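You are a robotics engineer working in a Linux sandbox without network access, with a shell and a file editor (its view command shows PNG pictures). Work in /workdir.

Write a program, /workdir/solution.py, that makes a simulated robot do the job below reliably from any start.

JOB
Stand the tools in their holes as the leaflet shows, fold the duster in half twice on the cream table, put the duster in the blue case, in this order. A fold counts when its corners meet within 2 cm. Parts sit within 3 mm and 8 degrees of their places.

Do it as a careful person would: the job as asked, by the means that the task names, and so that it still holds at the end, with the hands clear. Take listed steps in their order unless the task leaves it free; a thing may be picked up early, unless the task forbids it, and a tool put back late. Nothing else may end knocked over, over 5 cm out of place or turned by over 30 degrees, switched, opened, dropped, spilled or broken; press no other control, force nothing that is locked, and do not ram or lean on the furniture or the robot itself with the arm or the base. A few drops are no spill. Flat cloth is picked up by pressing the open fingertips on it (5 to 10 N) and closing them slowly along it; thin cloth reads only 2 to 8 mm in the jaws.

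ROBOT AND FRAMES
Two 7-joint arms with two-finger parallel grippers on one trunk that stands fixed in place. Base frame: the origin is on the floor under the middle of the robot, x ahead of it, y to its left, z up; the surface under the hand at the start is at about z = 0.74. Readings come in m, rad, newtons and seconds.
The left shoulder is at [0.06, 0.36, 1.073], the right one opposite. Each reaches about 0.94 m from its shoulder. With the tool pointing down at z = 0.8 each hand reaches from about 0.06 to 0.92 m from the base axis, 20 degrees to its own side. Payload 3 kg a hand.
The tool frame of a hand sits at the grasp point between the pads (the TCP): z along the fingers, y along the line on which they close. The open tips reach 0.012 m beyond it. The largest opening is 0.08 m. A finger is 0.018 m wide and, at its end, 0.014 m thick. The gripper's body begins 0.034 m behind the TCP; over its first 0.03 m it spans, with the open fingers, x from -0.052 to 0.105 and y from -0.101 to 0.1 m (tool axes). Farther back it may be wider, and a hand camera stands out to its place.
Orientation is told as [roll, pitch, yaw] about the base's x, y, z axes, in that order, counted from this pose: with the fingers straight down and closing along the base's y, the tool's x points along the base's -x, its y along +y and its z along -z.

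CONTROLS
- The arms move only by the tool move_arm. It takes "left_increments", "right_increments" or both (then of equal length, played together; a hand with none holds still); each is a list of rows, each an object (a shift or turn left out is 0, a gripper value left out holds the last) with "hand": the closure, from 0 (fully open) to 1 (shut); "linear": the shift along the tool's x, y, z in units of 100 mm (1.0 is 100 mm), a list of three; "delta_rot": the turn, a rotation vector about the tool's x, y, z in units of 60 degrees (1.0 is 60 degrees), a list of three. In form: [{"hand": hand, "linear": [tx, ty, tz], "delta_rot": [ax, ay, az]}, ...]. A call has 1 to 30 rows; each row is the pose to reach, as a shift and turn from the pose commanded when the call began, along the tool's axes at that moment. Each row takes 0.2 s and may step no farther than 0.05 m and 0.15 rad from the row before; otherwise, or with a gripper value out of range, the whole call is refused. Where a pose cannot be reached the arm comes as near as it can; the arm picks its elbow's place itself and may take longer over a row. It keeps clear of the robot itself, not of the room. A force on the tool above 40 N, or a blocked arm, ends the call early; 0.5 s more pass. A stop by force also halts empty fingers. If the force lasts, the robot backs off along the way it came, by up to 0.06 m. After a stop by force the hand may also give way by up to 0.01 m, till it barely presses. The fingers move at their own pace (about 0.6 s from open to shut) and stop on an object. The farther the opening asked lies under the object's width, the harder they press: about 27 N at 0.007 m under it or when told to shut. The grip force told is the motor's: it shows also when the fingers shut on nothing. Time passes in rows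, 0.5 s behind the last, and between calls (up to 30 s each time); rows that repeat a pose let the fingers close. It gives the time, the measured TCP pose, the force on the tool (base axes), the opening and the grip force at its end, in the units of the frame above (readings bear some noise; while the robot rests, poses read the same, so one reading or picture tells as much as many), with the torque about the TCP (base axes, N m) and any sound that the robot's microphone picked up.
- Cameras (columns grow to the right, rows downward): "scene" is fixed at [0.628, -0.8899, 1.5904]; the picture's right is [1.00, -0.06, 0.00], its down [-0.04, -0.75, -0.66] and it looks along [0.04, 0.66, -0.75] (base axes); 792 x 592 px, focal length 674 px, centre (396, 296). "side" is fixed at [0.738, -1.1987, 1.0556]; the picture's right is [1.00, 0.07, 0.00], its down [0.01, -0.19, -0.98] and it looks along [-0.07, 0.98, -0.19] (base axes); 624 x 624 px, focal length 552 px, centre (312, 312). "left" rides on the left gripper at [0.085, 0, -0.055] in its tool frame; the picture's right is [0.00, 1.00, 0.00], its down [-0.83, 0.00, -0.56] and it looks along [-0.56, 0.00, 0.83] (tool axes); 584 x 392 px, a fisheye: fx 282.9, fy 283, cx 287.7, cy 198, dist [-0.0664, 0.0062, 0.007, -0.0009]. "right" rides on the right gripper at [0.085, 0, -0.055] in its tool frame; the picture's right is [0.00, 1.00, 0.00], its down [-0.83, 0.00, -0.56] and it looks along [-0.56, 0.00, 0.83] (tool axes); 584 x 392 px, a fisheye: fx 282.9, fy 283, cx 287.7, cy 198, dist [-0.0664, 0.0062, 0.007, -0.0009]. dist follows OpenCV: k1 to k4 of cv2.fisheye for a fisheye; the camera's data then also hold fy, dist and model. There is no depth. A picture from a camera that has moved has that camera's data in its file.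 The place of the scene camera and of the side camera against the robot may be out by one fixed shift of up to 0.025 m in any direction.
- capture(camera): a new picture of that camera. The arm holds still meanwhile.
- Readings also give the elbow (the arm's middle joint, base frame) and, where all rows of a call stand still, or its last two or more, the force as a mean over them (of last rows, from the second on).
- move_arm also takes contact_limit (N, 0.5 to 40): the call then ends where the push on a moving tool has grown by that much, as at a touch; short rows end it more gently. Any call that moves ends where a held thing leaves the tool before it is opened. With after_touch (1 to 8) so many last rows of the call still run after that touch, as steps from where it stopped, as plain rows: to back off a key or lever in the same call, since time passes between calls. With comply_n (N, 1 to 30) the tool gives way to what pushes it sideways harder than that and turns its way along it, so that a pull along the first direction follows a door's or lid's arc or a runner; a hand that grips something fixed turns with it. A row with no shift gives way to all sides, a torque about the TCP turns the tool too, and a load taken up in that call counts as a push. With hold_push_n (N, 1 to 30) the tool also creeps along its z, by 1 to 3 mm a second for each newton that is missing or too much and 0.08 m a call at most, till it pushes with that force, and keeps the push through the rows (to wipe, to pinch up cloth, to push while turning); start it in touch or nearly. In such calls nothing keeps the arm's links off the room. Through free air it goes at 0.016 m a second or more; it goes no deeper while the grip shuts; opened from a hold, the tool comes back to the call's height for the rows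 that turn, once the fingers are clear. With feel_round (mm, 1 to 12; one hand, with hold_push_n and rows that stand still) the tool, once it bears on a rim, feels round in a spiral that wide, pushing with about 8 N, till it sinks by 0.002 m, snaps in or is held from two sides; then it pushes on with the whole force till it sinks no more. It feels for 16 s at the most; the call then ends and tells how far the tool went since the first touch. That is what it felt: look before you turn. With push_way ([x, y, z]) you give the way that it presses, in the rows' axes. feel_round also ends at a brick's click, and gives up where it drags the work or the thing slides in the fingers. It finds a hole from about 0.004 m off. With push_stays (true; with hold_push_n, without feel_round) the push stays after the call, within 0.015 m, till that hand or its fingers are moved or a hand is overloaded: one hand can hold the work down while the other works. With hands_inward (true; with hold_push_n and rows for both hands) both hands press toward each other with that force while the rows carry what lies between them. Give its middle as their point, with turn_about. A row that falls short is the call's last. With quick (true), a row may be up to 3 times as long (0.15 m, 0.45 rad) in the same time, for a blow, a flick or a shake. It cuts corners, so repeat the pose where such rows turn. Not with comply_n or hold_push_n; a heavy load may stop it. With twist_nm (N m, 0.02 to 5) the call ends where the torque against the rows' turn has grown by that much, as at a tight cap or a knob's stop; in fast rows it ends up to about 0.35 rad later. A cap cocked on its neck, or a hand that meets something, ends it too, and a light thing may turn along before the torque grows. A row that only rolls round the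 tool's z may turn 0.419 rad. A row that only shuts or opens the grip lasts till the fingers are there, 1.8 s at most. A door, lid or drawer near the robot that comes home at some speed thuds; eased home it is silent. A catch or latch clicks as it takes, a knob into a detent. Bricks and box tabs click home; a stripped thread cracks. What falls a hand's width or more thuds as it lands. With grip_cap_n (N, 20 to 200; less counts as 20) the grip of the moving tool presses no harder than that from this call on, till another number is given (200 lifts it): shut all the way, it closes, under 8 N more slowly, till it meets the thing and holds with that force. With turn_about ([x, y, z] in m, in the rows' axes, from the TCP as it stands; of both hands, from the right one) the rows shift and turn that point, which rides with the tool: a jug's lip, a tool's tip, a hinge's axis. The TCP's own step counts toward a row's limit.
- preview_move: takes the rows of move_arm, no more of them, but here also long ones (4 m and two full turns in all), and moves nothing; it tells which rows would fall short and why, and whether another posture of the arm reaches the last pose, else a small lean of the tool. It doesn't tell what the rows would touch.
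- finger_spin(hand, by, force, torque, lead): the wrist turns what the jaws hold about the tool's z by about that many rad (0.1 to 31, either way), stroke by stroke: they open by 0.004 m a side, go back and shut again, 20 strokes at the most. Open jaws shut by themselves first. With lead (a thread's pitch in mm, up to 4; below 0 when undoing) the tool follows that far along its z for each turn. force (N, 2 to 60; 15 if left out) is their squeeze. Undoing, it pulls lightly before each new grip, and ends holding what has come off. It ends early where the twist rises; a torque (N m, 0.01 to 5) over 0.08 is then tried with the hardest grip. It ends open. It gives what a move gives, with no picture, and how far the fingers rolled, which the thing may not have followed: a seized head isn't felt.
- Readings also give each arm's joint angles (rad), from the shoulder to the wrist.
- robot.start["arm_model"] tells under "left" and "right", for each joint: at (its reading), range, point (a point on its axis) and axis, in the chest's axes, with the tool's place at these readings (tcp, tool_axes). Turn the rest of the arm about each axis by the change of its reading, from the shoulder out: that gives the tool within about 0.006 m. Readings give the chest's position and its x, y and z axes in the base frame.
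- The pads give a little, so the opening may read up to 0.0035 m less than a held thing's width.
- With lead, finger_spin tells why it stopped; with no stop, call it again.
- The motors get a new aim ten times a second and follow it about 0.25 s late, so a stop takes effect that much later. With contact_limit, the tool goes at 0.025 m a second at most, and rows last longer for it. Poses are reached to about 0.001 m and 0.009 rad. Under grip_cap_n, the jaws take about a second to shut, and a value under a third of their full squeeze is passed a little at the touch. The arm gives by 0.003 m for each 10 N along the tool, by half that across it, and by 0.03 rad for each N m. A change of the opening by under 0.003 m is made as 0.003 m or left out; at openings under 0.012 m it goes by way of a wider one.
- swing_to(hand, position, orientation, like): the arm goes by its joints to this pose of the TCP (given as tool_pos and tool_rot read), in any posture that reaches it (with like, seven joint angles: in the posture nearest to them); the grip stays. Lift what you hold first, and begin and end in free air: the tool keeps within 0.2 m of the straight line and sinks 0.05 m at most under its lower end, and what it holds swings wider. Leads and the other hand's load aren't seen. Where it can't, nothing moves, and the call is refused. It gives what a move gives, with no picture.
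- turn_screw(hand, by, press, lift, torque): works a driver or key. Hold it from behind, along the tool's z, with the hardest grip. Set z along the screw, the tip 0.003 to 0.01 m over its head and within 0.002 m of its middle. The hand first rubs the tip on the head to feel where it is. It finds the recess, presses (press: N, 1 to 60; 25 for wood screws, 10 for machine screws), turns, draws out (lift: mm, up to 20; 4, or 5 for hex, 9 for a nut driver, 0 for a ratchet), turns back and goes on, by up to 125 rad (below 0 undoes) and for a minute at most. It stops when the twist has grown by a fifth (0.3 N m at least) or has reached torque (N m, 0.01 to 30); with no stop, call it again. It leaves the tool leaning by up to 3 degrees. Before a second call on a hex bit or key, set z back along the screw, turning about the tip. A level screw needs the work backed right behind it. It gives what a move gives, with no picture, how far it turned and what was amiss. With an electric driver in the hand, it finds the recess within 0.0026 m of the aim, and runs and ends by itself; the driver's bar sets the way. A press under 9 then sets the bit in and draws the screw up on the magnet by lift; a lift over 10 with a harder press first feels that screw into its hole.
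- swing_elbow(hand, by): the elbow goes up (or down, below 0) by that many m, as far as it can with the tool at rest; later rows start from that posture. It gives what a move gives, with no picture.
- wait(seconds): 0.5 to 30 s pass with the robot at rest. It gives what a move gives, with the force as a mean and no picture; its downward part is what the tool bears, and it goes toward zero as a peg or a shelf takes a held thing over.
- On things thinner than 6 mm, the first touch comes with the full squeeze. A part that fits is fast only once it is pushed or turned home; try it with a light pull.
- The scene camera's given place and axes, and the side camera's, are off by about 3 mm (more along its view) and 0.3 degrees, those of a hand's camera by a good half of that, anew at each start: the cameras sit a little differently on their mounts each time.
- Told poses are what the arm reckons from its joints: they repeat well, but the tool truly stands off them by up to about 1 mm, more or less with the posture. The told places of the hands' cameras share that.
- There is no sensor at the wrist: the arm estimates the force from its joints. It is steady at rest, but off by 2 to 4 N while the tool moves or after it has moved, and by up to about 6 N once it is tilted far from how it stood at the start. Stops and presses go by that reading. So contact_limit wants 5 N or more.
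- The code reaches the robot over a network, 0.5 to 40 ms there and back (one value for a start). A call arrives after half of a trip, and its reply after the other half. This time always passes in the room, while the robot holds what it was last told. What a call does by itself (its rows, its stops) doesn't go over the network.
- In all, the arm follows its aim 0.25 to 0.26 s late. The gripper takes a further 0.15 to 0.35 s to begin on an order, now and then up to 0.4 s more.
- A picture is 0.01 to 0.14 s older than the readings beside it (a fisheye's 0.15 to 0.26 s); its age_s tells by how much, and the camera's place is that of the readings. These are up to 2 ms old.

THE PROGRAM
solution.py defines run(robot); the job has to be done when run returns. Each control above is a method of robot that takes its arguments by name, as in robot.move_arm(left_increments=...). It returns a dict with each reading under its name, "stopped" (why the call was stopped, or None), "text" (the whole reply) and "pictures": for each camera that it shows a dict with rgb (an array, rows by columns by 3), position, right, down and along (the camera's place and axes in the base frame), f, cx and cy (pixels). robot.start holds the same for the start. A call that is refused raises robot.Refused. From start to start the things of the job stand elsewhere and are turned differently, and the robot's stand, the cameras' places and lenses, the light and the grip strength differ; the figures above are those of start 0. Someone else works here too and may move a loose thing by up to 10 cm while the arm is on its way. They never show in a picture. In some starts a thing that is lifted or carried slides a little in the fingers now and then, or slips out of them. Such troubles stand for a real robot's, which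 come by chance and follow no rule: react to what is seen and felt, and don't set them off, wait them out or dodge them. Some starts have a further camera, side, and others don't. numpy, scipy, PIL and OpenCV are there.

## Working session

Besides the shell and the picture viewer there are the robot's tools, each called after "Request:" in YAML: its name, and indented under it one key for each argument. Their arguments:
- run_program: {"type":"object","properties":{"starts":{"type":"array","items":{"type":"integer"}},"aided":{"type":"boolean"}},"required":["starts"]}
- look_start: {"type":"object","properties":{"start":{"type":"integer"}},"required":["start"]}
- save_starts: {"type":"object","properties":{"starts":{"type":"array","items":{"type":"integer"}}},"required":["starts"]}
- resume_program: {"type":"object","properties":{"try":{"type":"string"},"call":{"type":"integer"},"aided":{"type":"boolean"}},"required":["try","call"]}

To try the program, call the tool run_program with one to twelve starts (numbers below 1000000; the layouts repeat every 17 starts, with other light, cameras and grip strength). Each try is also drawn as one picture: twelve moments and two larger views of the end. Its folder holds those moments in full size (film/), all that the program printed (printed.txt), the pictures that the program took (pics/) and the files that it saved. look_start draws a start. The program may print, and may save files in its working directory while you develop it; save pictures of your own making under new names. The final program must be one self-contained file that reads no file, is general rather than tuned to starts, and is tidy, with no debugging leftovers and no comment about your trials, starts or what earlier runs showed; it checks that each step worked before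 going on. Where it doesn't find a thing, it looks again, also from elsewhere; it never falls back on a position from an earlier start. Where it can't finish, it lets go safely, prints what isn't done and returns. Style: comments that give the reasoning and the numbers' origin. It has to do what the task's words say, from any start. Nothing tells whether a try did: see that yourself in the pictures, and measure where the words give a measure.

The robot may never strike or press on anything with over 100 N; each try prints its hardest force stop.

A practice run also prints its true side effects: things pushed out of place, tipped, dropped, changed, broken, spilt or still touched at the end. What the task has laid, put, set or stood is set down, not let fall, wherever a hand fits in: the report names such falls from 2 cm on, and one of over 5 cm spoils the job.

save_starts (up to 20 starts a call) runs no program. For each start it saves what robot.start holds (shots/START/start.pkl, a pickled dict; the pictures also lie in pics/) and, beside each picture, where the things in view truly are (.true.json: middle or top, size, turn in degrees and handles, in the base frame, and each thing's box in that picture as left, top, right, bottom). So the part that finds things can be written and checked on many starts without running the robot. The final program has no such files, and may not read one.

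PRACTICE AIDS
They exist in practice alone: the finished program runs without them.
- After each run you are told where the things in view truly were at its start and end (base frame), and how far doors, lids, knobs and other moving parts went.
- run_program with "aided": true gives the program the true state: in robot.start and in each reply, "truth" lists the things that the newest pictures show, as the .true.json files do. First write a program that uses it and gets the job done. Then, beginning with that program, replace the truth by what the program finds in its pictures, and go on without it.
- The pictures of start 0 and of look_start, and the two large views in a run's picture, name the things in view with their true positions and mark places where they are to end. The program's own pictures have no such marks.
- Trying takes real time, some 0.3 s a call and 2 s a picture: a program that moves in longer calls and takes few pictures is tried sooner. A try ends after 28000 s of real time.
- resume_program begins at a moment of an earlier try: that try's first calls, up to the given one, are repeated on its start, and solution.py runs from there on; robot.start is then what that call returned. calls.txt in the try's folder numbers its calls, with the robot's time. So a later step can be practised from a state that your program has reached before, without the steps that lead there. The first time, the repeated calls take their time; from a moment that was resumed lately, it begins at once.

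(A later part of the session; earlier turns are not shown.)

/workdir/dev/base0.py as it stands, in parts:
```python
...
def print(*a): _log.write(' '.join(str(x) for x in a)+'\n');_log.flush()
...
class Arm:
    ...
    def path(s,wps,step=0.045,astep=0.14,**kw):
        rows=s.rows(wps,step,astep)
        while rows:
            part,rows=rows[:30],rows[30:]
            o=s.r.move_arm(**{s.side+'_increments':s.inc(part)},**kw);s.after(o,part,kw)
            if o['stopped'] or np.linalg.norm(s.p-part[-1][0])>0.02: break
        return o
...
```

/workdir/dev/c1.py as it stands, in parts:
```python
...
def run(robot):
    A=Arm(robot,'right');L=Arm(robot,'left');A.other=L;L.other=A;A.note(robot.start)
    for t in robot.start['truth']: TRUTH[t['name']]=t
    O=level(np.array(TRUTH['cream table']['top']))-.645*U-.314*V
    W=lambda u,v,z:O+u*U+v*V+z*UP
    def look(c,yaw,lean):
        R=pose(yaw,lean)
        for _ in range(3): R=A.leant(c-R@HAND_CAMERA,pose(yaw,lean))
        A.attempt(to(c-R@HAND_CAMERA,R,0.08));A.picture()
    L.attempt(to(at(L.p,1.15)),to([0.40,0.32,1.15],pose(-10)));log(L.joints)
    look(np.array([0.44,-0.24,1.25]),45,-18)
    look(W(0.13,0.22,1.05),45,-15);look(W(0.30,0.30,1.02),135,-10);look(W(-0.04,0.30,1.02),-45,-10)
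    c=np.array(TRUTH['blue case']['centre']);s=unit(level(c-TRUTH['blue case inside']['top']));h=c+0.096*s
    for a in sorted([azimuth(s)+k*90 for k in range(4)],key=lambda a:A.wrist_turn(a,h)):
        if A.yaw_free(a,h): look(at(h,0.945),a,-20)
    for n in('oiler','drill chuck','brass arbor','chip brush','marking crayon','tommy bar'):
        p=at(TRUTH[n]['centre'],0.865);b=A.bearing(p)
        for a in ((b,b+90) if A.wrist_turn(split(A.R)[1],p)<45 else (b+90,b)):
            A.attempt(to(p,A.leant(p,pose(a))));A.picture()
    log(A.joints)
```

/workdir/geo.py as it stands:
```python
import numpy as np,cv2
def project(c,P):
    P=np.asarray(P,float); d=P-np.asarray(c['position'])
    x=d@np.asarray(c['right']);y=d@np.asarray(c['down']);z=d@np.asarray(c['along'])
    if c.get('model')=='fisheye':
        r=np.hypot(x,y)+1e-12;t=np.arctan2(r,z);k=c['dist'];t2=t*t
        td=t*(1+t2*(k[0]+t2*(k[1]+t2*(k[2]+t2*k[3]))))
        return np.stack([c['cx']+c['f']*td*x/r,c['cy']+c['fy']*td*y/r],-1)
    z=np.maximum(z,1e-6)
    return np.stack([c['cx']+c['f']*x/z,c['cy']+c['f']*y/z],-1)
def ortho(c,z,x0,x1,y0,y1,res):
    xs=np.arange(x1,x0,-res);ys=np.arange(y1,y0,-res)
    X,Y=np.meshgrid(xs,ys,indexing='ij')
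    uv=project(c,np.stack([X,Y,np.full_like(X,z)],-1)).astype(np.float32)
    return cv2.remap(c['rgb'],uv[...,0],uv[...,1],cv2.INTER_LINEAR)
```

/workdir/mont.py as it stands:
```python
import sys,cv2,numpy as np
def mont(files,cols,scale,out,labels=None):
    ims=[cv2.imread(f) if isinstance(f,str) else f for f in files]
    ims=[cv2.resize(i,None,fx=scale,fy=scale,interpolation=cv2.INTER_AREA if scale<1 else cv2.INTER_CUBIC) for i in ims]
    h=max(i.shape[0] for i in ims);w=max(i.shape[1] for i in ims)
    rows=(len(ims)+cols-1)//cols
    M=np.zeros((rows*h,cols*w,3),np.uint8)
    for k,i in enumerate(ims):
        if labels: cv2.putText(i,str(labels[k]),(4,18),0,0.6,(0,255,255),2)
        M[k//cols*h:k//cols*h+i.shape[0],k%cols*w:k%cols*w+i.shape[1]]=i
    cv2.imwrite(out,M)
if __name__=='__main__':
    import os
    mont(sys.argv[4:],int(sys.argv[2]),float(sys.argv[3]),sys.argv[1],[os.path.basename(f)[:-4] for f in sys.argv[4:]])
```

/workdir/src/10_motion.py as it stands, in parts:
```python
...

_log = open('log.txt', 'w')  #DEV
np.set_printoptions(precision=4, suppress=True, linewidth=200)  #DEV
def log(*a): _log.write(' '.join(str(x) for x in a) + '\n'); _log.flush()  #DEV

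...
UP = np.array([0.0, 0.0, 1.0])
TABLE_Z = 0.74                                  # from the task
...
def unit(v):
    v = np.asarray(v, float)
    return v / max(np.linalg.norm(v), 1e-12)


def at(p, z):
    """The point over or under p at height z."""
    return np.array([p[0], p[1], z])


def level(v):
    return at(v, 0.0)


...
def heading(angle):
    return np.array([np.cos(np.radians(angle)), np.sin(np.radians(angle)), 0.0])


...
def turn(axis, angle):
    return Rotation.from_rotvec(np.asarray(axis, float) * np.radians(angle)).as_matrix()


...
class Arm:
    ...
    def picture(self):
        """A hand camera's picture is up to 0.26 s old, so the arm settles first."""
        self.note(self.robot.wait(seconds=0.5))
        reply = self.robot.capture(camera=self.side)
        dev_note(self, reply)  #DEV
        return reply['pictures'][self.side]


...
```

View /workdir/v/a.png

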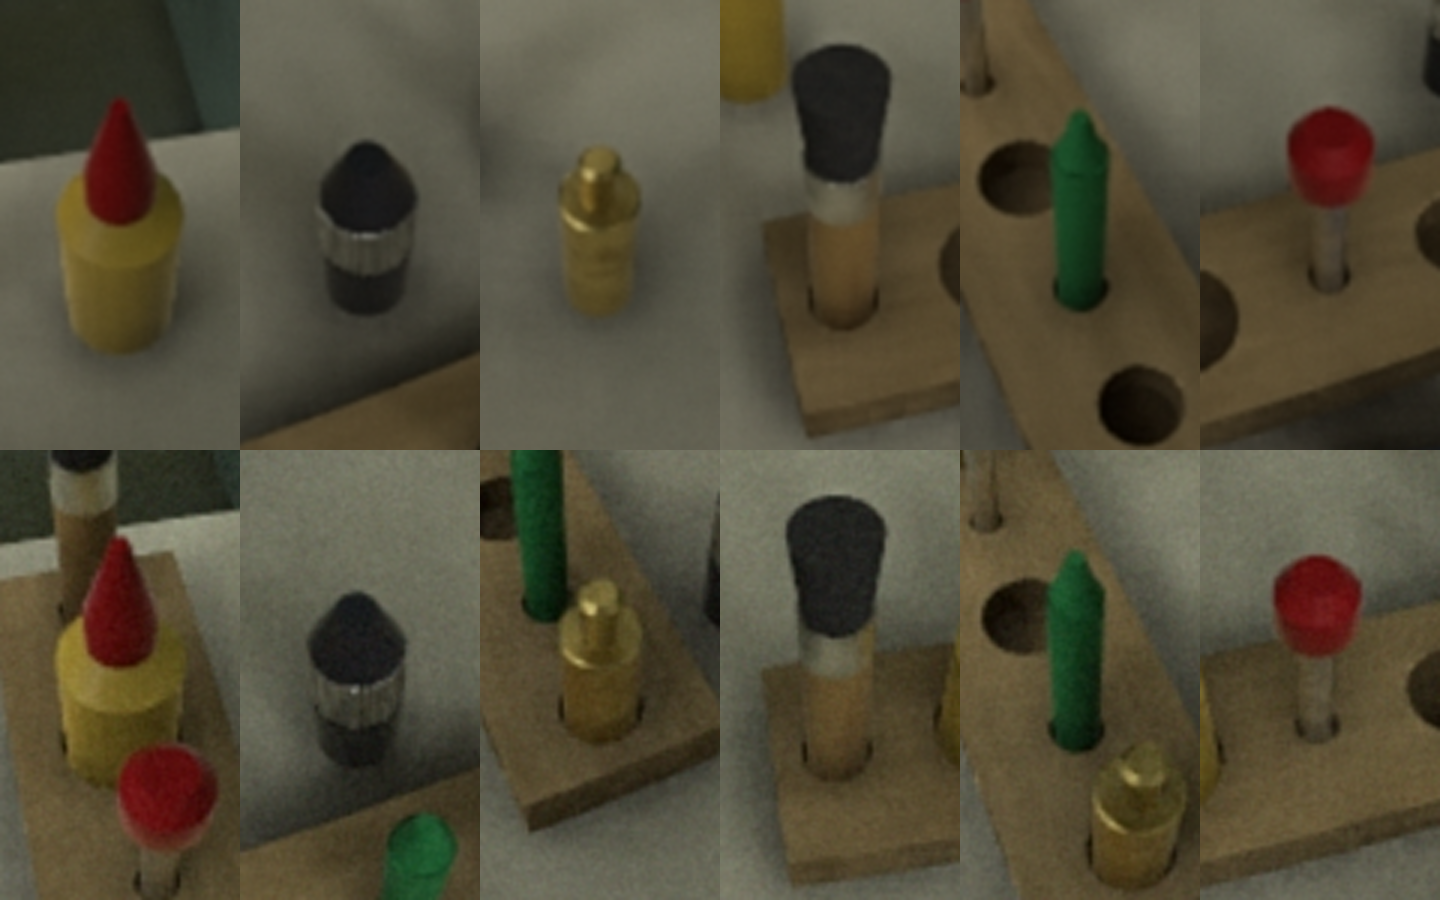

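```bash
cd /workdir; python - <<'E'
import pickle,cv2,numpy as np,glob
from geo import *;from mont import mont
ims=[]
for s in (17,21,25):
  for k in (5,6,7):
    im,T,p,R=pickle.load(open(f'runs/022_start{s}/p00{k}.pkl','rb'));c=np.array(T['blue case']['centre']);a=np.radians(T['blue case']['yaw']);ex=np.array([np.cos(a),np.sin(a),0]);ey=np.array([-np.sin(a),np.cos(a),0])
    X,Y=np.meshgrid(np.arange(-.11,.11,.0004),np.arange(.135,.05,-.0004));P=c+X[...,None]*ex+Y[...,None]*ey;P[...,2]=0.766
    q=project(im,P).astype(np.float32);o=cv2.remap(im['rgb'],q[...,0],q[...,1],cv2.INTER_CUBIC)[...,::-1];o=np.clip(o*1.8,0,255).astype(np.uint8);ims.append(o.copy())
print(T['blue case'],T['blue case inside'])
mont(ims,3,1,'v/a.png')
E
```

```text
{'name': 'blue case', 'centre': [0.442, -0.234, 0.753], 'size': [0.192, 0.24, 0.026], 'yaw': 143.0, 'tilt': 0, 'foot_top_z': [0.74, 0.766]} {'name': 'blue case inside', 'top': [0.456, -0.216, 0.744], 'size': [0.182, 0.184], 'yaw': 143.0}
```

View /workdir/v/a.png

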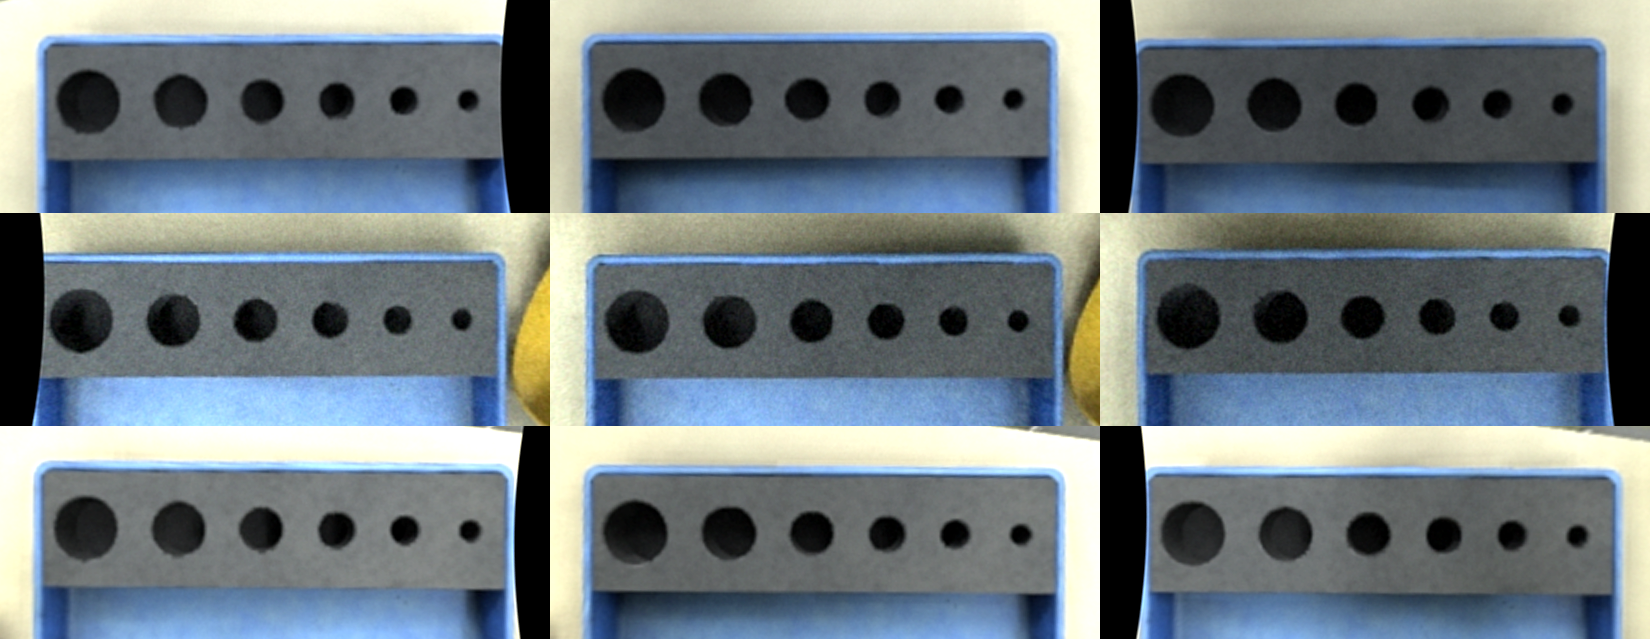

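```bash
cd /workdir; cat > src/20_view.py <<'E'


# ----------------------------------------------------------------------------
# Pictures
# ----------------------------------------------------------------------------

class View:
    """A picture of a hand's camera (a fisheye) with the camera's place."""

    def __init__(self, picture, mount=np.zeros(6), tint=np.zeros(2)):
        self.picture = picture
        self.rgb = picture['rgb'].astype(np.float32)
        self.tint = tint
        self.correct(mount)

    def correct(self, mount):
        """Applies the mount's error: a shift (m) and a turn (rad) in the camera's axes."""
        axes = np.array([self.picture[k] for k in ('right', 'down', 'along')], float).T
        self.position = np.asarray(self.picture['position'], float) + axes @ mount[:3]
        self.axes = axes @ Rotation.from_rotvec(mount[3:]).as_matrix()

    def _bend(self, angle):
        k, a2 = self.picture['dist'], angle * angle
        return angle * (1 + a2 * (k[0] + a2 * (k[1] + a2 * (k[2] + a2 * k[3]))))

    def pixel(self, points):
        c = self.picture
        d = (np.asarray(points, float) - self.position) @ self.axes
        r = np.hypot(d[..., 0], d[..., 1]) + 1e-12
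        scale = self._bend(np.minimum(np.arctan2(r, d[..., 2]), 1.4)) / r
        return np.stack([c['cx'] + c['f'] * scale * d[..., 0],
                         c['cy'] + c['fy'] * scale * d[..., 1]], -1)

    def ray(self, pixels):
        c = self.picture
        xy = (np.asarray(pixels, float) - [c['cx'], c['cy']]) / [c['f'], c['fy']]
        r = np.linalg.norm(xy, axis=-1, keepdims=True) + 1e-12
        table = np.linspace(0, 1.4, 200)
        angle = np.interp(r, self._bend(table), table)
        return np.concatenate([xy / r * np.sin(angle), np.cos(angle)], -1) @ self.axes.T

    def on_plane(self, pixels, z):
        ray = self.ray(pixels)
        return self.position + ray * ((z - self.position[2]) / ray[..., 2])[..., None]

    def sample(self, image, pixels):
        """Bilinear values of an image of the picture's size, 0 outside it."""
        flat = np.asarray(pixels, np.float32).reshape(-1, 2)
        rows = np.resize(flat, (-(-len(flat) // 1024), 1024, 2))    # remap limits a side's length
        values = cv2.remap(image, rows, None, cv2.INTER_LINEAR)
        return values.reshape(-1, *image.shape[2:])[:len(flat)].reshape(
            np.shape(pixels)[:-1] + image.shape[2:])

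    def read(self, image, points):
        return self.sample(image, self.pixel(points))

    def colours(self, blur=0.8):
        """Per pixel: ln(red/green) and ln(blue/green), both against the table's,
        which cancels the cast and the shading; and the brightness."""
        rgb = cv2.GaussianBlur(self.rgb, (0, 0), blur) + 4      # 4 tames the grain in the dark
        ratio = np.log(rgb[..., [0, 2]] / rgb[..., [1]]) - self.tint.astype(np.float32)
        return ratio[..., 0], ratio[..., 1], rgb.mean(-1)
E
cat > dv.py <<'E'
"""offline access to the sources"""
import os,glob,pickle,sys,numpy as np,cv2
os.chdir('/workdir');_src=''.join(open(f).read() for f in sorted(glob.glob('src/*.py'))).replace("open('log.txt', 'w')","sys.stdout")
exec(compile(_src,'SRC','exec'));open('/tmp/SRC.py','w').write(_src)
from mont import mont
def load(f): return pickle.load(open(f,'rb'))
S22=(17,18,19,20,21,22,24,25,29,31)
def pics(s,run='022'): return [load(f) for f in sorted(glob.glob(f'runs/{run}_start{s}/p[0-9]*.pkl'))]
NAMES=('oiler','drill chuck','brass arbor','chip brush','marking crayon','tommy bar')
E
cat > /tmp/h.py <<'E'
import sys;sys.path.insert(0,'/workdir')
from dv import *
HX=np.array([-.076,-.039,-.006,.0238,.0508,.077]);HR=np.array([12.5,10.5,8.5,7,5.7,4.3])/1e3
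def circle(v,c,r):
    g=cv2.GaussianBlur(np.log(v.rgb.mean(-1)+6),(0,0),.6);a=np.linspace(0,2*np.pi,48,endpoint=False);d=np.stack([np.cos(a),np.sin(a),0*a],-1)
    G=np.stack(np.meshgrid(*[np.arange(-.005,.005,.0005)]*2,[0]),-1).reshape(-1,1,3)
    sc=np.clip(v.read(g,c+G+d*(r+.0008))-v.read(g,c+G+d*(r-.0008)),-.3,.3).mean(1);c=c+G[np.argmax(sc),0]
    t=np.arange(-.002,.002,.0001);p=v.read(g,c+d[:,None]*(r+t)[:,None]);e=ndimage.gaussian_filter1d(p,3,axis=1,order=1);rr=r+t[e.argmax(1)]
    f=optimize.least_squares(lambda x:(d[:,:2]@x[:2]+x[2]-rr)*1e3,[0,0,r],loss='cauchy',f_scale=.2).x
    return c+[f[0],f[1],0],f[2]
allx=[];allr=[]
for s in S22:
    P=pics(s)[4:-12];T=P[0][1]['blue case'];c=np.array(T['centre']);obs=[]
    def holes(x,hx,z): return np.array([x[0],x[1],z])+hx[:,None]*heading(x[2])+.0945*heading(x[2]+90)
    for im,_,_,_ in P:
        v=View(im);o=[circle(v,h,r) for h,r in zip(holes([c[0],c[1],T['yaw']],HX,.766),HR)];obs.append((v,v.pixel([a for a,b in o])));allr.append([b for a,b in o])
    def res(x):
        out=[]
        for v,px in obs: v.correct(x[:6]);out.append((v.pixel(holes(x[6:9],np.r_[HX[0],x[10:]],x[9]))-px).ravel())
        return np.r_[np.concatenate(out)/.5,x[:3]/.002,x[3:6]/.004]
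    f=optimize.least_squares(res,np.r_[np.zeros(6),c[:2],T['yaw'],.766,HX[1:]],x_scale='jac');x=f.x
    print(s,len(P),'rms %.2f'%(np.std(f.fun[:-6])*.5),'mount',np.round(x[:3]*1e3,1),np.round(np.degrees(x[3:6]),2),'dc',np.round([(x[6:8]-c[:2])@heading(x[8]+a)[:2]*1e3 for a in(0,90)],1),'%.1f z %.4f'%(x[8]-T['yaw'],x[9]));allx.append(x[10:])
print(np.mean(allx,0),np.std(allx,0),np.median(allr,0)*2e3)
E
python /tmp/h.py
```

```text
17 3 rms 0.15 mount [0.7 1.2 0.3] [-0.01  0.03  0.  ] dc [-5.1 -0.7] 0.3 z 0.7526
18 3 rms 0.17 mount [-0.6  1.3  0.3] [-0.03 -0.05 -0.01] dc [-20.7  -0.9] -0.1 z 0.7150
19 3 rms 0.13 mount [0.9 0.4 0.1] [-0.02  0.09  0.02] dc [ 3.9 -1.2] 0.2 z 0.7753
20 4 rms 0.22 mount [0.5 1.6 0.2] [ 0.09 -0.06 -0.02] dc [-2.2 -2.7] 0.1 z 0.7623
21 3 rms 0.15 mount [0.6 1.4 0.3] [-0.07  0.09  0.02] dc [-18.7  -2.2] 0.1 z 0.7221
22 3 rms 0.11 mount [-0.3  0.5  0.1] [-0.04 -0.05 -0.01] dc [-8.7 -3.7] -0.4 z 0.7435
24 3 rms 0.19 mount [ 3.6 -1.1 -0.4] [-0.    0.11  0.03] dc [ 0.9 -1.3] 0.4 z 0.7642
25 3 rms 0.34 mount [ 1.1 -1.5 -0.2] [0.23 0.17 0.04] dc [-76.2  -3.6] -0.2 z 0.5839
29 4 rms 0.20 mount [ 0.6 -1.5 -0.2] [0.04 0.01 0.02] dc [-0.7 -0.4] -0.4 z 0.7618
31 3 rms 0.12 mount [-0.2  1.4 -0.3] [-0.08 -0.03 -0.08] dc [-18.9  -3.2] -0.0 z 0.7235
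[-0.0316  0.0081  0.0441  0.0766  0.1078] [0.0109 0.0205 0.0293 0.0373 0.0449] [24.7623 20.7705 16.3488 13.6652 10.6753  7.5048]
```

```bash
cd /workdir; sed -i 's/x\[:3\]\/.002,x\[3:6\]\/.004\]/x[:3]\/.002,x[3:6]\/.004,(x[9]-ZS)\/1e-5]/; s/^allx=\[\];allr=\[\]/allx=[];allr=[];ZS=float(sys.argv[1])/' /tmp/h.py; python /tmp/h.py 0.766; python /tmp/h.py 0.763 | tail -4
```

```text
17 3 rms 0.15 mount [0.7 1.2 0.3] [0.   0.02 0.  ] dc [ 0.5 -0.5] 0.3 z 0.7660
18 3 rms 0.20 mount [-0.6  1.2  0.1] [ 0.    0.02 -0.  ] dc [ 0.9 -0.3] -0.1 z 0.7660
19 3 rms 0.14 mount [0.9 0.4 0.1] [-0.03  0.09  0.02] dc [ 0.3 -1.4] 0.2 z 0.7660
20 4 rms 0.21 mount [0.5 1.6 0.2] [ 0.1  -0.07 -0.02] dc [-0.6 -2.6] 0.1 z 0.7660
21 3 rms 0.18 mount [0.4 1.  0.1] [-0.09  0.11  0.02] dc [-0.1 -1.4] 0.1 z 0.7660
22 3 rms 0.11 mount [-0.2  0.5  0. ] [-0.04 -0.05 -0.01] dc [ 0.4 -3.2] -0.4 z 0.7660
24 3 rms 0.24 mount [ 3.6 -1.1 -0.4] [-0.    0.1   0.03] dc [ 1.6 -1.3] 0.4 z 0.7660
25 3 rms 0.38 mount [ 0.7 -0.7  0.2] [0.2  0.11 0.03] dc [ 1.3 -1.5] -0.2 z 0.7660
29 4 rms 0.20 mount [ 0.7 -1.4 -0.3] [ 0.04 -0.01  0.01] dc [ 1.1 -0.3] -0.4 z 0.7660
31 3 rms 0.13 mount [-0.2  1.6 -1.8] [-0.09 -0.   -0.02] dc [-1.1 -2.4] -0.1 z 0.7660
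[-0.0389 -0.0057  0.0244  0.0515  0.0775] [0.0003 0.0006 0.0009 0.0011 0.0013] [24.7623 20.7705 16.3488 13.6652 10.6753  7.5048]
25 3 rms 0.38 mount [ 0.7 -0.7  0.2] [0.2  0.11 0.03] dc [-0.  -1.6] -0.2 z 0.7630
29 4 rms 0.20 mount [ 0.6 -1.5 -0.2] [0.04 0.   0.02] dc [-0.2 -0.4] -0.4 z 0.7630
31 3 rms 0.13 mount [-0.2  1.6 -1.7] [-0.09 -0.   -0.02] dc [-2.4 -2.5] -0.1 z 0.7630
[-0.0383 -0.0045  0.0261  0.0536  0.0801] [0.0003 0.0006 0.0009 0.0011 0.0013] [24.7623 20.7705 16.3488 13.6652 10.6753  7.5048]
```

```bash
cd /workdir; cat > src/30_things.py <<'E'


# ----------------------------------------------------------------------------
# The case and the tools
# ----------------------------------------------------------------------------

# The case, measured in pictures: x runs along its foam strip from the widest
# hole to the narrowest, y from the plain end wall towards the strip.
CASE_HALF = (0.096, 0.120)
RIM_Z, FLOOR_Z = TABLE_Z + 0.026, TABLE_Z + 0.004
STRIP_FROM = 0.069
INSIDE_Y = -0.023                               # middle of the free floor
HOLE_Y = 0.093
HOLE_X = np.array([-0.0757, -0.0386, -0.0054, 0.0247, 0.0518, 0.0778])
HOLE_RADIUS = np.array([0.0124, 0.0104, 0.0082, 0.0068, 0.0054, 0.0038])


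class Case:
    def __init__(self, x, y, yaw):
        self.centre, self.yaw = np.array([x, y, 0.0]), yaw

    def point(self, x, y, z=RIM_Z):
        x, y = np.asarray(x, float)[..., None], np.asarray(y, float)[..., None]
        return self.centre + x * heading(self.yaw) + y * heading(self.yaw + 90) + z * UP

    def holes(self):
        return self.point(HOLE_X, HOLE_Y)


def ring(count):
    a = np.arange(count) * 2 * np.pi / count
    return np.stack([np.cos(a), np.sin(a), 0 * a], -1)


def square_grid(half, step):
    steps = np.arange(-round(half / step), round(half / step) + 1) * step
    return np.stack(np.meshgrid(steps, steps, [0.0]), -1).reshape(-1, 3)


def find_holes(view, case, which, reach=0.008):
    """Middles of the empty holes that show within reach of their places on case.
    They are searched for as a row, so that none is taken for its neighbour."""
    shade = cv2.GaussianBlur(np.log(view.rgb.mean(-1) + 6), (0, 0), 0.6)
    outward, shifts = ring(32), square_grid(reach, 0.0007)

    def darkness(middles, radius):
        rim = middles[..., None, :]
        step = (view.read(shade, rim + outward * (radius + 0.001))
                - view.read(shade, rim + outward * (radius - 0.001)))
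        return np.clip(step, -0.25, 0.25).mean(-1)      # a hole is 0.3 to 1 darker in ln

    middle, best = case.holes()[which].mean(0), (-1.0, None)
    for twist in (0, -1.5, 1.5, -3, 3):
        holes = middle + (case.holes() - middle) @ turn(UP, twist).T
        score = sum(darkness(holes[k] + shifts, HOLE_RADIUS[k]) for k in which)
        if score.max() > best[0]:
            best = score.max(), holes + shifts[score.argmax()]
    found = {}
    for k in which:
        near = best[1][k] + square_grid(0.0015, 0.0003)
        score = darkness(near, HOLE_RADIUS[k])
        if score.max() < 0.17:
            continue
        # The steepest rise along each spoke lies on the rim; a circle is fitted to these.
        spoke = HOLE_RADIUS[k] + np.arange(-0.002, 0.002, 0.0001)
        guess = near[score > score.max() - 0.01].mean(0)
        profile = view.read(shade, guess + outward[:, None] * spoke[:, None])
        rim = spoke[ndimage.gaussian_filter1d(profile, 3, axis=1, order=1).argmax(1)]
        fit = optimize.least_squares(lambda c: (outward[:, :2] @ c[:2] + c[2] - rim) * 1000,
                                     [0, 0, HOLE_RADIUS[k]], loss='cauchy', f_scale=0.2).x
        found[k] = guess + level(fit)
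    return found


def calibrate(sightings, case):
    """The hand camera's mounting error and the case's place, from the holes as
    seen with the hand turned different ways: sightings are (view, holes found)."""
    seen = [(view, list(holes), view.pixel(list(holes.values()))) for view, holes in sightings]

    def misfit(x):
        holes, out = Case(*x[6:]).holes(), [x[:3] / 0.002, x[3:6] / 0.003]  # spreads from the task
        for view, which, pixels in seen:
            view.correct(x[:6])
            out.append((view.pixel(holes[which]) - pixels).ravel() / 0.4)
        return np.concatenate(out)

    x = optimize.least_squares(misfit, [0] * 6 + [*case.centre[:2], case.yaw],
                               x_scale=[0.001] * 8 + [0.3], loss='soft_l1').x
    log('mount', np.round(x[:3] * 1000, 1), np.round(np.degrees(x[3:6]), 2), 'rms %.2f' % np.std(misfit(x)[6:] * .4), [len(s[1]) for s in seen])  #DEV
    return x[:6], Case(*x[6:])


class Tool:
    """A turned part. bands: (colour, height, radius, height, radius) in mm from the foot."""

    def __init__(self, name, hole, grip, bands):
        self.name, self.hole, self.grip, self.bands = name, hole, np.array(grip) / 1000, bands
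        self.height = bands[-1][3] / 1000
        self.z = np.arange(0.00025, self.height, 0.0005)
        self.band = np.searchsorted([b[3] / 1000 for b in bands], self.z)
        self.r = np.array([np.interp(z * 1000, bands[k][1::2], bands[k][2::2]) / 1000
                           for z, k in zip(self.z, self.band)])
        self.colour = np.array([bands[k][0] for k in self.band])


# In the leaflet's order, which fills the holes from the widest to the narrowest.
# grip is the stretch (mm over the foot) where the pads find straight sides.
TOOLS = [
    Tool('oiler', 0, (30, 44), [('yellow', 0, 11.5, 44, 11.5), ('yellow', 44, 11.5, 52, 5.5),
                                ('red', 52, 5.5, 58, 5.5), ('red', 58, 5.5, 76, 1)]),
    Tool('drill chuck', 1, (20, 40), [('dark', 0, 9, 18, 9), ('steel', 18, 9.5, 36, 9.5),
                                      ('dark', 36, 9.5, 40, 9.5), ('dark', 40, 9.5, 52, 3)]),
    Tool('brass arbor', 2, (20, 40), [('brass', 0, 7.5, 40, 7.5), ('brass', 40, 3.5, 54, 3.5)]),
    Tool('chip brush', 3, (40, 60), [('wood', 0, 6, 48, 6), ('steel', 48, 6.2, 60, 6.2),
                                     ('dark', 60, 5.5, 82, 7)]),
    Tool('marking crayon', 4, (40, 60), [('green', 0, 4.7, 60, 4.7), ('green', 60, 4.7, 70, 1.5)]),
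    Tool('tommy bar', 5, (52, 64), [('steel', 0, 3.2, 52, 3.2), ('red', 52, 5.5, 56, 7),
                                    ('red', 56, 7, 61, 7), ('red', 61, 7, 64, 4.5)]),
]
E
cat > /tmp/t.py <<'E'
import sys;sys.path.insert(0,'/workdir')
from dv import *
M={}
for s in S22:
    P=pics(s);T=P[4][1]['blue case'];c=Case(*T['centre'][:2],T['yaw']);sg=[]
    for p in P[4:-12]: v=View(p[0]);sg.append((v,find_holes(v,c,list(range(6)))))
    m,c2=calibrate(sg,c);M[s]=m;print(s,np.round((c2.centre-c.centre)*1e3,1))
pickle.dump(M,open('/tmp/M.pkl','wb'))
# mean rectified picture of each tool on the plane through its axis, seen from the close looks
ims=[]
for k,t in enumerate(TOOLS):
    acc=[];th=[]
    for s in S22:
        for im,T,p,R in pics(s)[-12:][2*k:2*k+2]:
            if R[2,2]>-0.999: continue
            v=View(im,M[s]);f=at(T[t.name]['centre'],T[t.name]['foot_top_z'][0])
            if abs(f[2]-(0.74 if k<3 else 0.746))>.002: continue
            X,Y=np.meshgrid(np.arange(-.02,.02,.0002),np.arange(.1,-.025,-.0002));d=unit(level(f-v.position));Pn=f+X[...,None]*np.cross(d,UP)+Y[...,None]*UP
            o=v.read(v.rgb,Pn);acc.append(o/np.mean(o)*110);v0,f0=v,f
    o=np.clip(np.median(acc,0),0,255).astype(np.uint8)[...,::-1].copy()
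    d=unit(level(f0-v0.position));sd=np.cross(d,UP)
    for b in t.bands:
        for z,r in (b[1:3],b[3:5]):
            q=f0+z/1e3*UP+r/1e3*ring(60);ray=q-v0.position;q=v0.position+ray*(((f0-v0.position)@d)/(ray@d))[:,None]
            for x in q: cv2.circle(o,(int(((x-f0)@sd+.02)/.0002),int((.1-(x-f0)[2])/.0002)),0,(255,255,0),-1)
    ims.append(o)
mont(ims,6,1.3,'v/a.png')
E
python /tmp/t.py
```

```text
mount [ 0.7  1.7 -1.5] [-0.01  0.01 -0.  ] rms 0.16 [6, 6, 6]
17 [-0.4 -1.1  0. ]
mount [-0.7  1.2  0.4] [0.03 0.05 0.01] rms 0.28 [6, 6, 6]
18 [ 0.  -1.4  0. ]
mount [1.  0.3 0.9] [-0.01  0.07  0.02] rms 0.20 [6, 6, 6]
19 [-0.   0.2  0. ]
mount [0.4 0.9 3. ] [ 0.1  -0.05 -0.01] rms 0.22 [6, 6, 6, 6]
20 [ 0.8 -0.7  0. ]
mount [ 0.5  1.5 -1.2] [-0.06  0.09  0.02] rms 0.19 [6, 6, 6]
21 [-0.5  0.7  0. ]
mount [-0.2  0.2  1.4] [-0.03 -0.05 -0.01] rms 0.12 [6, 6, 6]
22 [-0.4 -1.8  0. ]
mount [ 4.  -0.5 -2.9] [-0.01  0.01  0.  ] rms 0.26 [6, 6, 6]
24 [-0.1 -0.3  0. ]
mount [ 0.9 -0.8  0. ] [0.15 0.07 0.02] rms 0.40 [6, 6, 6]
25 [-0.5  0.6  0. ]
mount [ 0.7 -1.5 -0.4] [ 0.01 -0.01  0.01] rms 0.21 [6, 6, 6, 6]
29 [0.1 1.4 0. ]
mount [-0.2  1.5 -1.6] [-0.09 -0.   -0.03] rms 0.17 [6, 6, 6]
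31 [-1.5  0.4  0. ]
```

View /workdir/v/a.png

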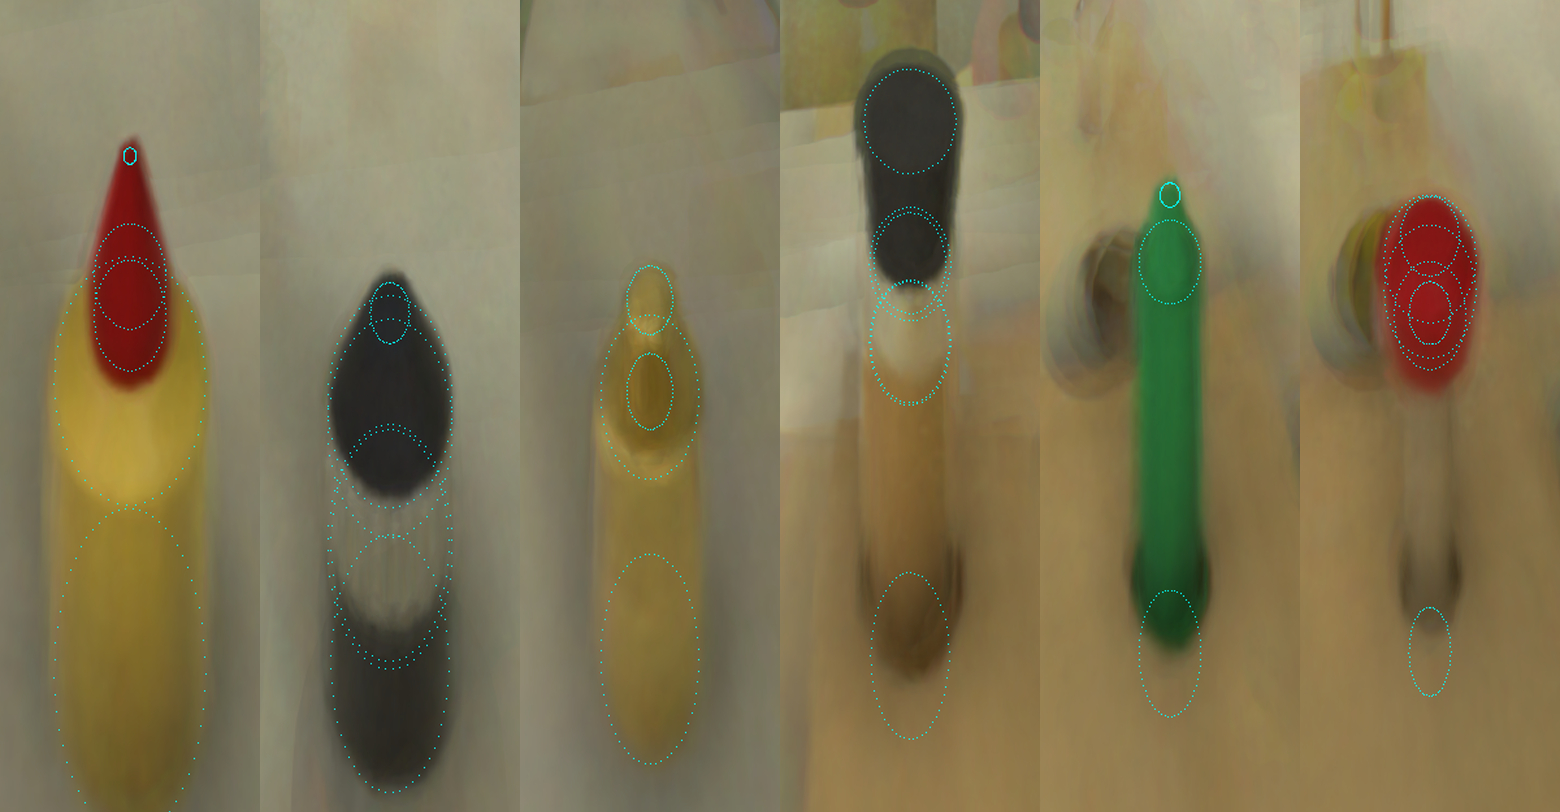

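```bash
cd /workdir; python - <<'E'
s=open('src/30_things.py').read();i=s.index("TOOLS = [")
s=s[:i]+'''TOOLS = [
    Tool('oiler', 0, (25, 44), [('yellow', 0, 11.5, 44, 11.5), ('yellow', 44, 11.5, 49.5, 5.5),
                                ('red', 49.5, 5.5, 57, 5.5), ('red', 57, 5.5, 76, 1)]),
    Tool('drill chuck', 1, (20, 41), [('dark', 0, 9.3, 24, 9.3), ('steel', 24, 9.5, 41.5, 9.5),
                                      ('dark', 41.5, 9.3, 52, 3)]),
    Tool('brass arbor', 2, (20, 41), [('brass', 0, 7.5, 41, 7.5), ('brass', 41, 3.5, 54, 3.5)]),
    Tool('chip brush', 3, (40, 64), [('wood', 0, 6, 52, 6), ('steel', 52, 6.2, 64, 6.2),
                                     ('dark', 64, 5.7, 82, 7.2)]),
    Tool('marking crayon', 4, (40, 60), [('green', 0, 4.7, 60, 4.7), ('green', 60, 4.7, 70, 1.5)]),
    Tool('tommy bar', 5, (50, 62), [('steel', 0, 3.2, 49, 3.2), ('red', 49, 5.5, 55, 7),
                                    ('red', 55, 7, 61, 7), ('red', 61, 7, 64, 4.5)]),
]
'''
open('src/30_things.py','w').write(s)
E
cat > /tmp/t.py <<'E'
import sys;sys.path.insert(0,'/workdir')
from dv import *
M=load('/tmp/M.pkl');D={};U=heading(-45);V=heading(45)
def add(k,v,ch,pts,ref):
    px=v.pixel(pts);ok=(px[:,0]>40)&(px[:,0]<540)&(px[:,1]>3)&(px[:,1]<250)
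    if ok.sum()>2: D.setdefault(k,[]).append([np.median(v.sample(c,px[ok])) for c in ch[:2]]+[np.median(v.sample(ch[2],px[ok]))/ref])
TI={}
for s in S22:
    P=pics(s);T={}
    for p in P: T.update(p[1])
    O=level(np.array(T['cream table']['top']))-.645*U-.314*V;W=lambda u,v,z:O+np.array(u)[...,None]*U+np.array(v)[...,None]*V+z*UP
    v=View(P[0][0]);g=square_grid(.4,.005)+[.55,-.2,.74];a,b,l=[v.read(c,g) for c in v.colours()];k=l>.6*np.percentile(l,95);tint=np.array([np.median(a[k]),np.median(b[k])]);TI[s]=tint
    print(s,tint,np.percentile(l,95))
    for i,p in enumerate(P):
        v=View(p[0],M[s],tint);ch=v.colours();tb=(abs(ch[0])<.07)&(abs(ch[1])<.12);tb[250:]=0;ref=np.percentile(ch[2][tb],80) if tb.sum()>500 else None
        if ref is None: continue
        r=np.random.rand(60)
        if i<4:
            add('table',v,ch,W(.3+.2*r,.02+0*r,.74),ref);add('tableback',v,ch,W(.03+.2*r,.58+0*r,.74),ref);add('floorF',v,ch,W(.4*r,-.02+0*r,.74),ref);add('floorN',v,ch,W(-.02+0*r,.5*r,.74),ref);add('wall',v,ch,W(.25*r,.66+0*r,.74),ref)
            add('duster',v,ch,T['duster']['centre']+square_grid(.02,.004),ref)
            if 'blue work t-shirt' in p[1]: add('shirt',v,ch,T['blue work t-shirt']['centre']+square_grid(.02,.004),ref)
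            b=T['tool block'];add('block',v,ch,at(b['centre'],.758)+(r[:,None]-.5)*.18*heading(b['yaw'])-.019*heading(b['yaw']+90),ref)
        if i<7:
            c=Case(*T['blue case']['centre'][:2],T['blue case']['yaw']);add('casefloor',v,ch,c.point(r*.1-.05,r*.1-.08,.744),ref);add('strip',v,ch,c.point(r*.16-.08,r*0+.075),ref);add('hole',v,ch,c.holes()[0]+square_grid(.004,.002),ref)
        for t in TOOLS:
            if t.name not in p[1]: continue
            f=at(T[t.name]['centre'],T[t.name]['foot_top_z'][0]);d=level(v.position-f);tn=np.linalg.norm(d)/(v.position[2]-.78)
            if tn<.3 or i==0: continue
            vis=np.array([(t.r[j+1:]<=t.r[j]+(t.z[j+1:]-t.z[j])*tn).all() for j in range(len(t.z))])&(t.z>.014)
            for col in set(t.colour):
                k=vis&(t.colour==col);add(t.name[:5]+' '+col,v,ch,f+t.z[k,None]*UP+t.r[k,None]*unit(d),ref)
pickle.dump(TI,open('/tmp/TI.pkl','wb'))
for k,x in D.items(): print('%-14s %3d'%(k,len(x)),*['  '+' '.join('%5.2f'%y for y in np.percentile(np.array(x)[:,j],[8,50,92])) for j in range(3)])
E
python /tmp/t.py
```

```text
17 [ 0.0157 -0.1492] 128.4004
18 [ 0.0496 -0.2017] 191.58357
19 [ 0.0053 -0.144 ] 152.25346
20 [ 0.0482 -0.1756] 167.62178
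21 [-0.0076 -0.1583] 151.52065
22 [ 0.0698 -0.2592] 154.70139
24 [ 0.009  -0.1605] 131.29588
25 [ 0.0263 -0.1698] 174.37273
29 [ 0.0065 -0.1579] 165.02898
31 [ 0.0093 -0.1212] 174.18758
table           30   -0.00  0.00  0.01    0.00  0.01  0.02    0.93  1.00  1.07
floorF          30   -0.07 -0.06 -0.06   -0.05 -0.03 -0.02    0.51  0.66  0.71
floorN          30   -0.08 -0.07  0.03   -0.09 -0.03 -0.00    0.30  0.34  0.50
duster          29    0.15  0.16  0.18   -0.88 -0.77 -0.63    0.37  0.53  0.71
block           35    0.15  0.15  0.16   -0.28 -0.26 -0.25    0.58  0.63  0.70
casefloor       66   -0.33 -0.30 -0.27    0.40  0.42  0.46    0.70  0.77  0.84
strip           65   -0.07 -0.06 -0.06    0.16  0.17  0.19    0.37  0.41  0.45
hole            55   -0.08 -0.06 -0.03    0.15  0.17  0.20    0.05  0.09  0.15
drill steel    111   -0.00  0.02  0.10   -0.16 -0.06 -0.02    0.39  0.51  0.69
drill dark     120   -0.02  0.01  0.04   -0.02  0.07  0.13    0.18  0.25  0.31
chip  wood     117    0.22  0.24  0.26   -0.51 -0.43 -0.39    0.33  0.44  0.54
chip  steel     93    0.03  0.07  0.13   -0.26 -0.14 -0.07    0.56  0.66  0.75
chip  dark      85    0.00  0.02  0.04   -0.04  0.04  0.07    0.18  0.24  0.27
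marki green    106   -0.97 -0.90 -0.83   -0.55 -0.50 -0.47    0.24  0.32  0.39
tommy steel    131    0.11  0.13  0.15   -0.28 -0.21 -0.15    0.44  0.52  0.62
tommy red       97    0.76  1.25  1.47   -0.25 -0.08 -0.01    0.26  0.33  0.43
tableback       20   -0.01 -0.00  0.00   -0.03 -0.02 -0.01    0.77  0.87  0.97
wall            20   -0.17 -0.16 -0.15   -0.02 -0.01 -0.00    0.45  0.50  0.55
brass brass    100    0.13  0.15  0.22   -0.70 -0.55 -0.44    0.45  0.62  0.71
oiler yellow   119    0.14  0.16  0.18   -0.88 -0.78 -0.62    0.45  0.54  0.69
oiler red       89    1.15  1.60  1.76   -0.21  0.01  0.15    0.25  0.31  0.37
```

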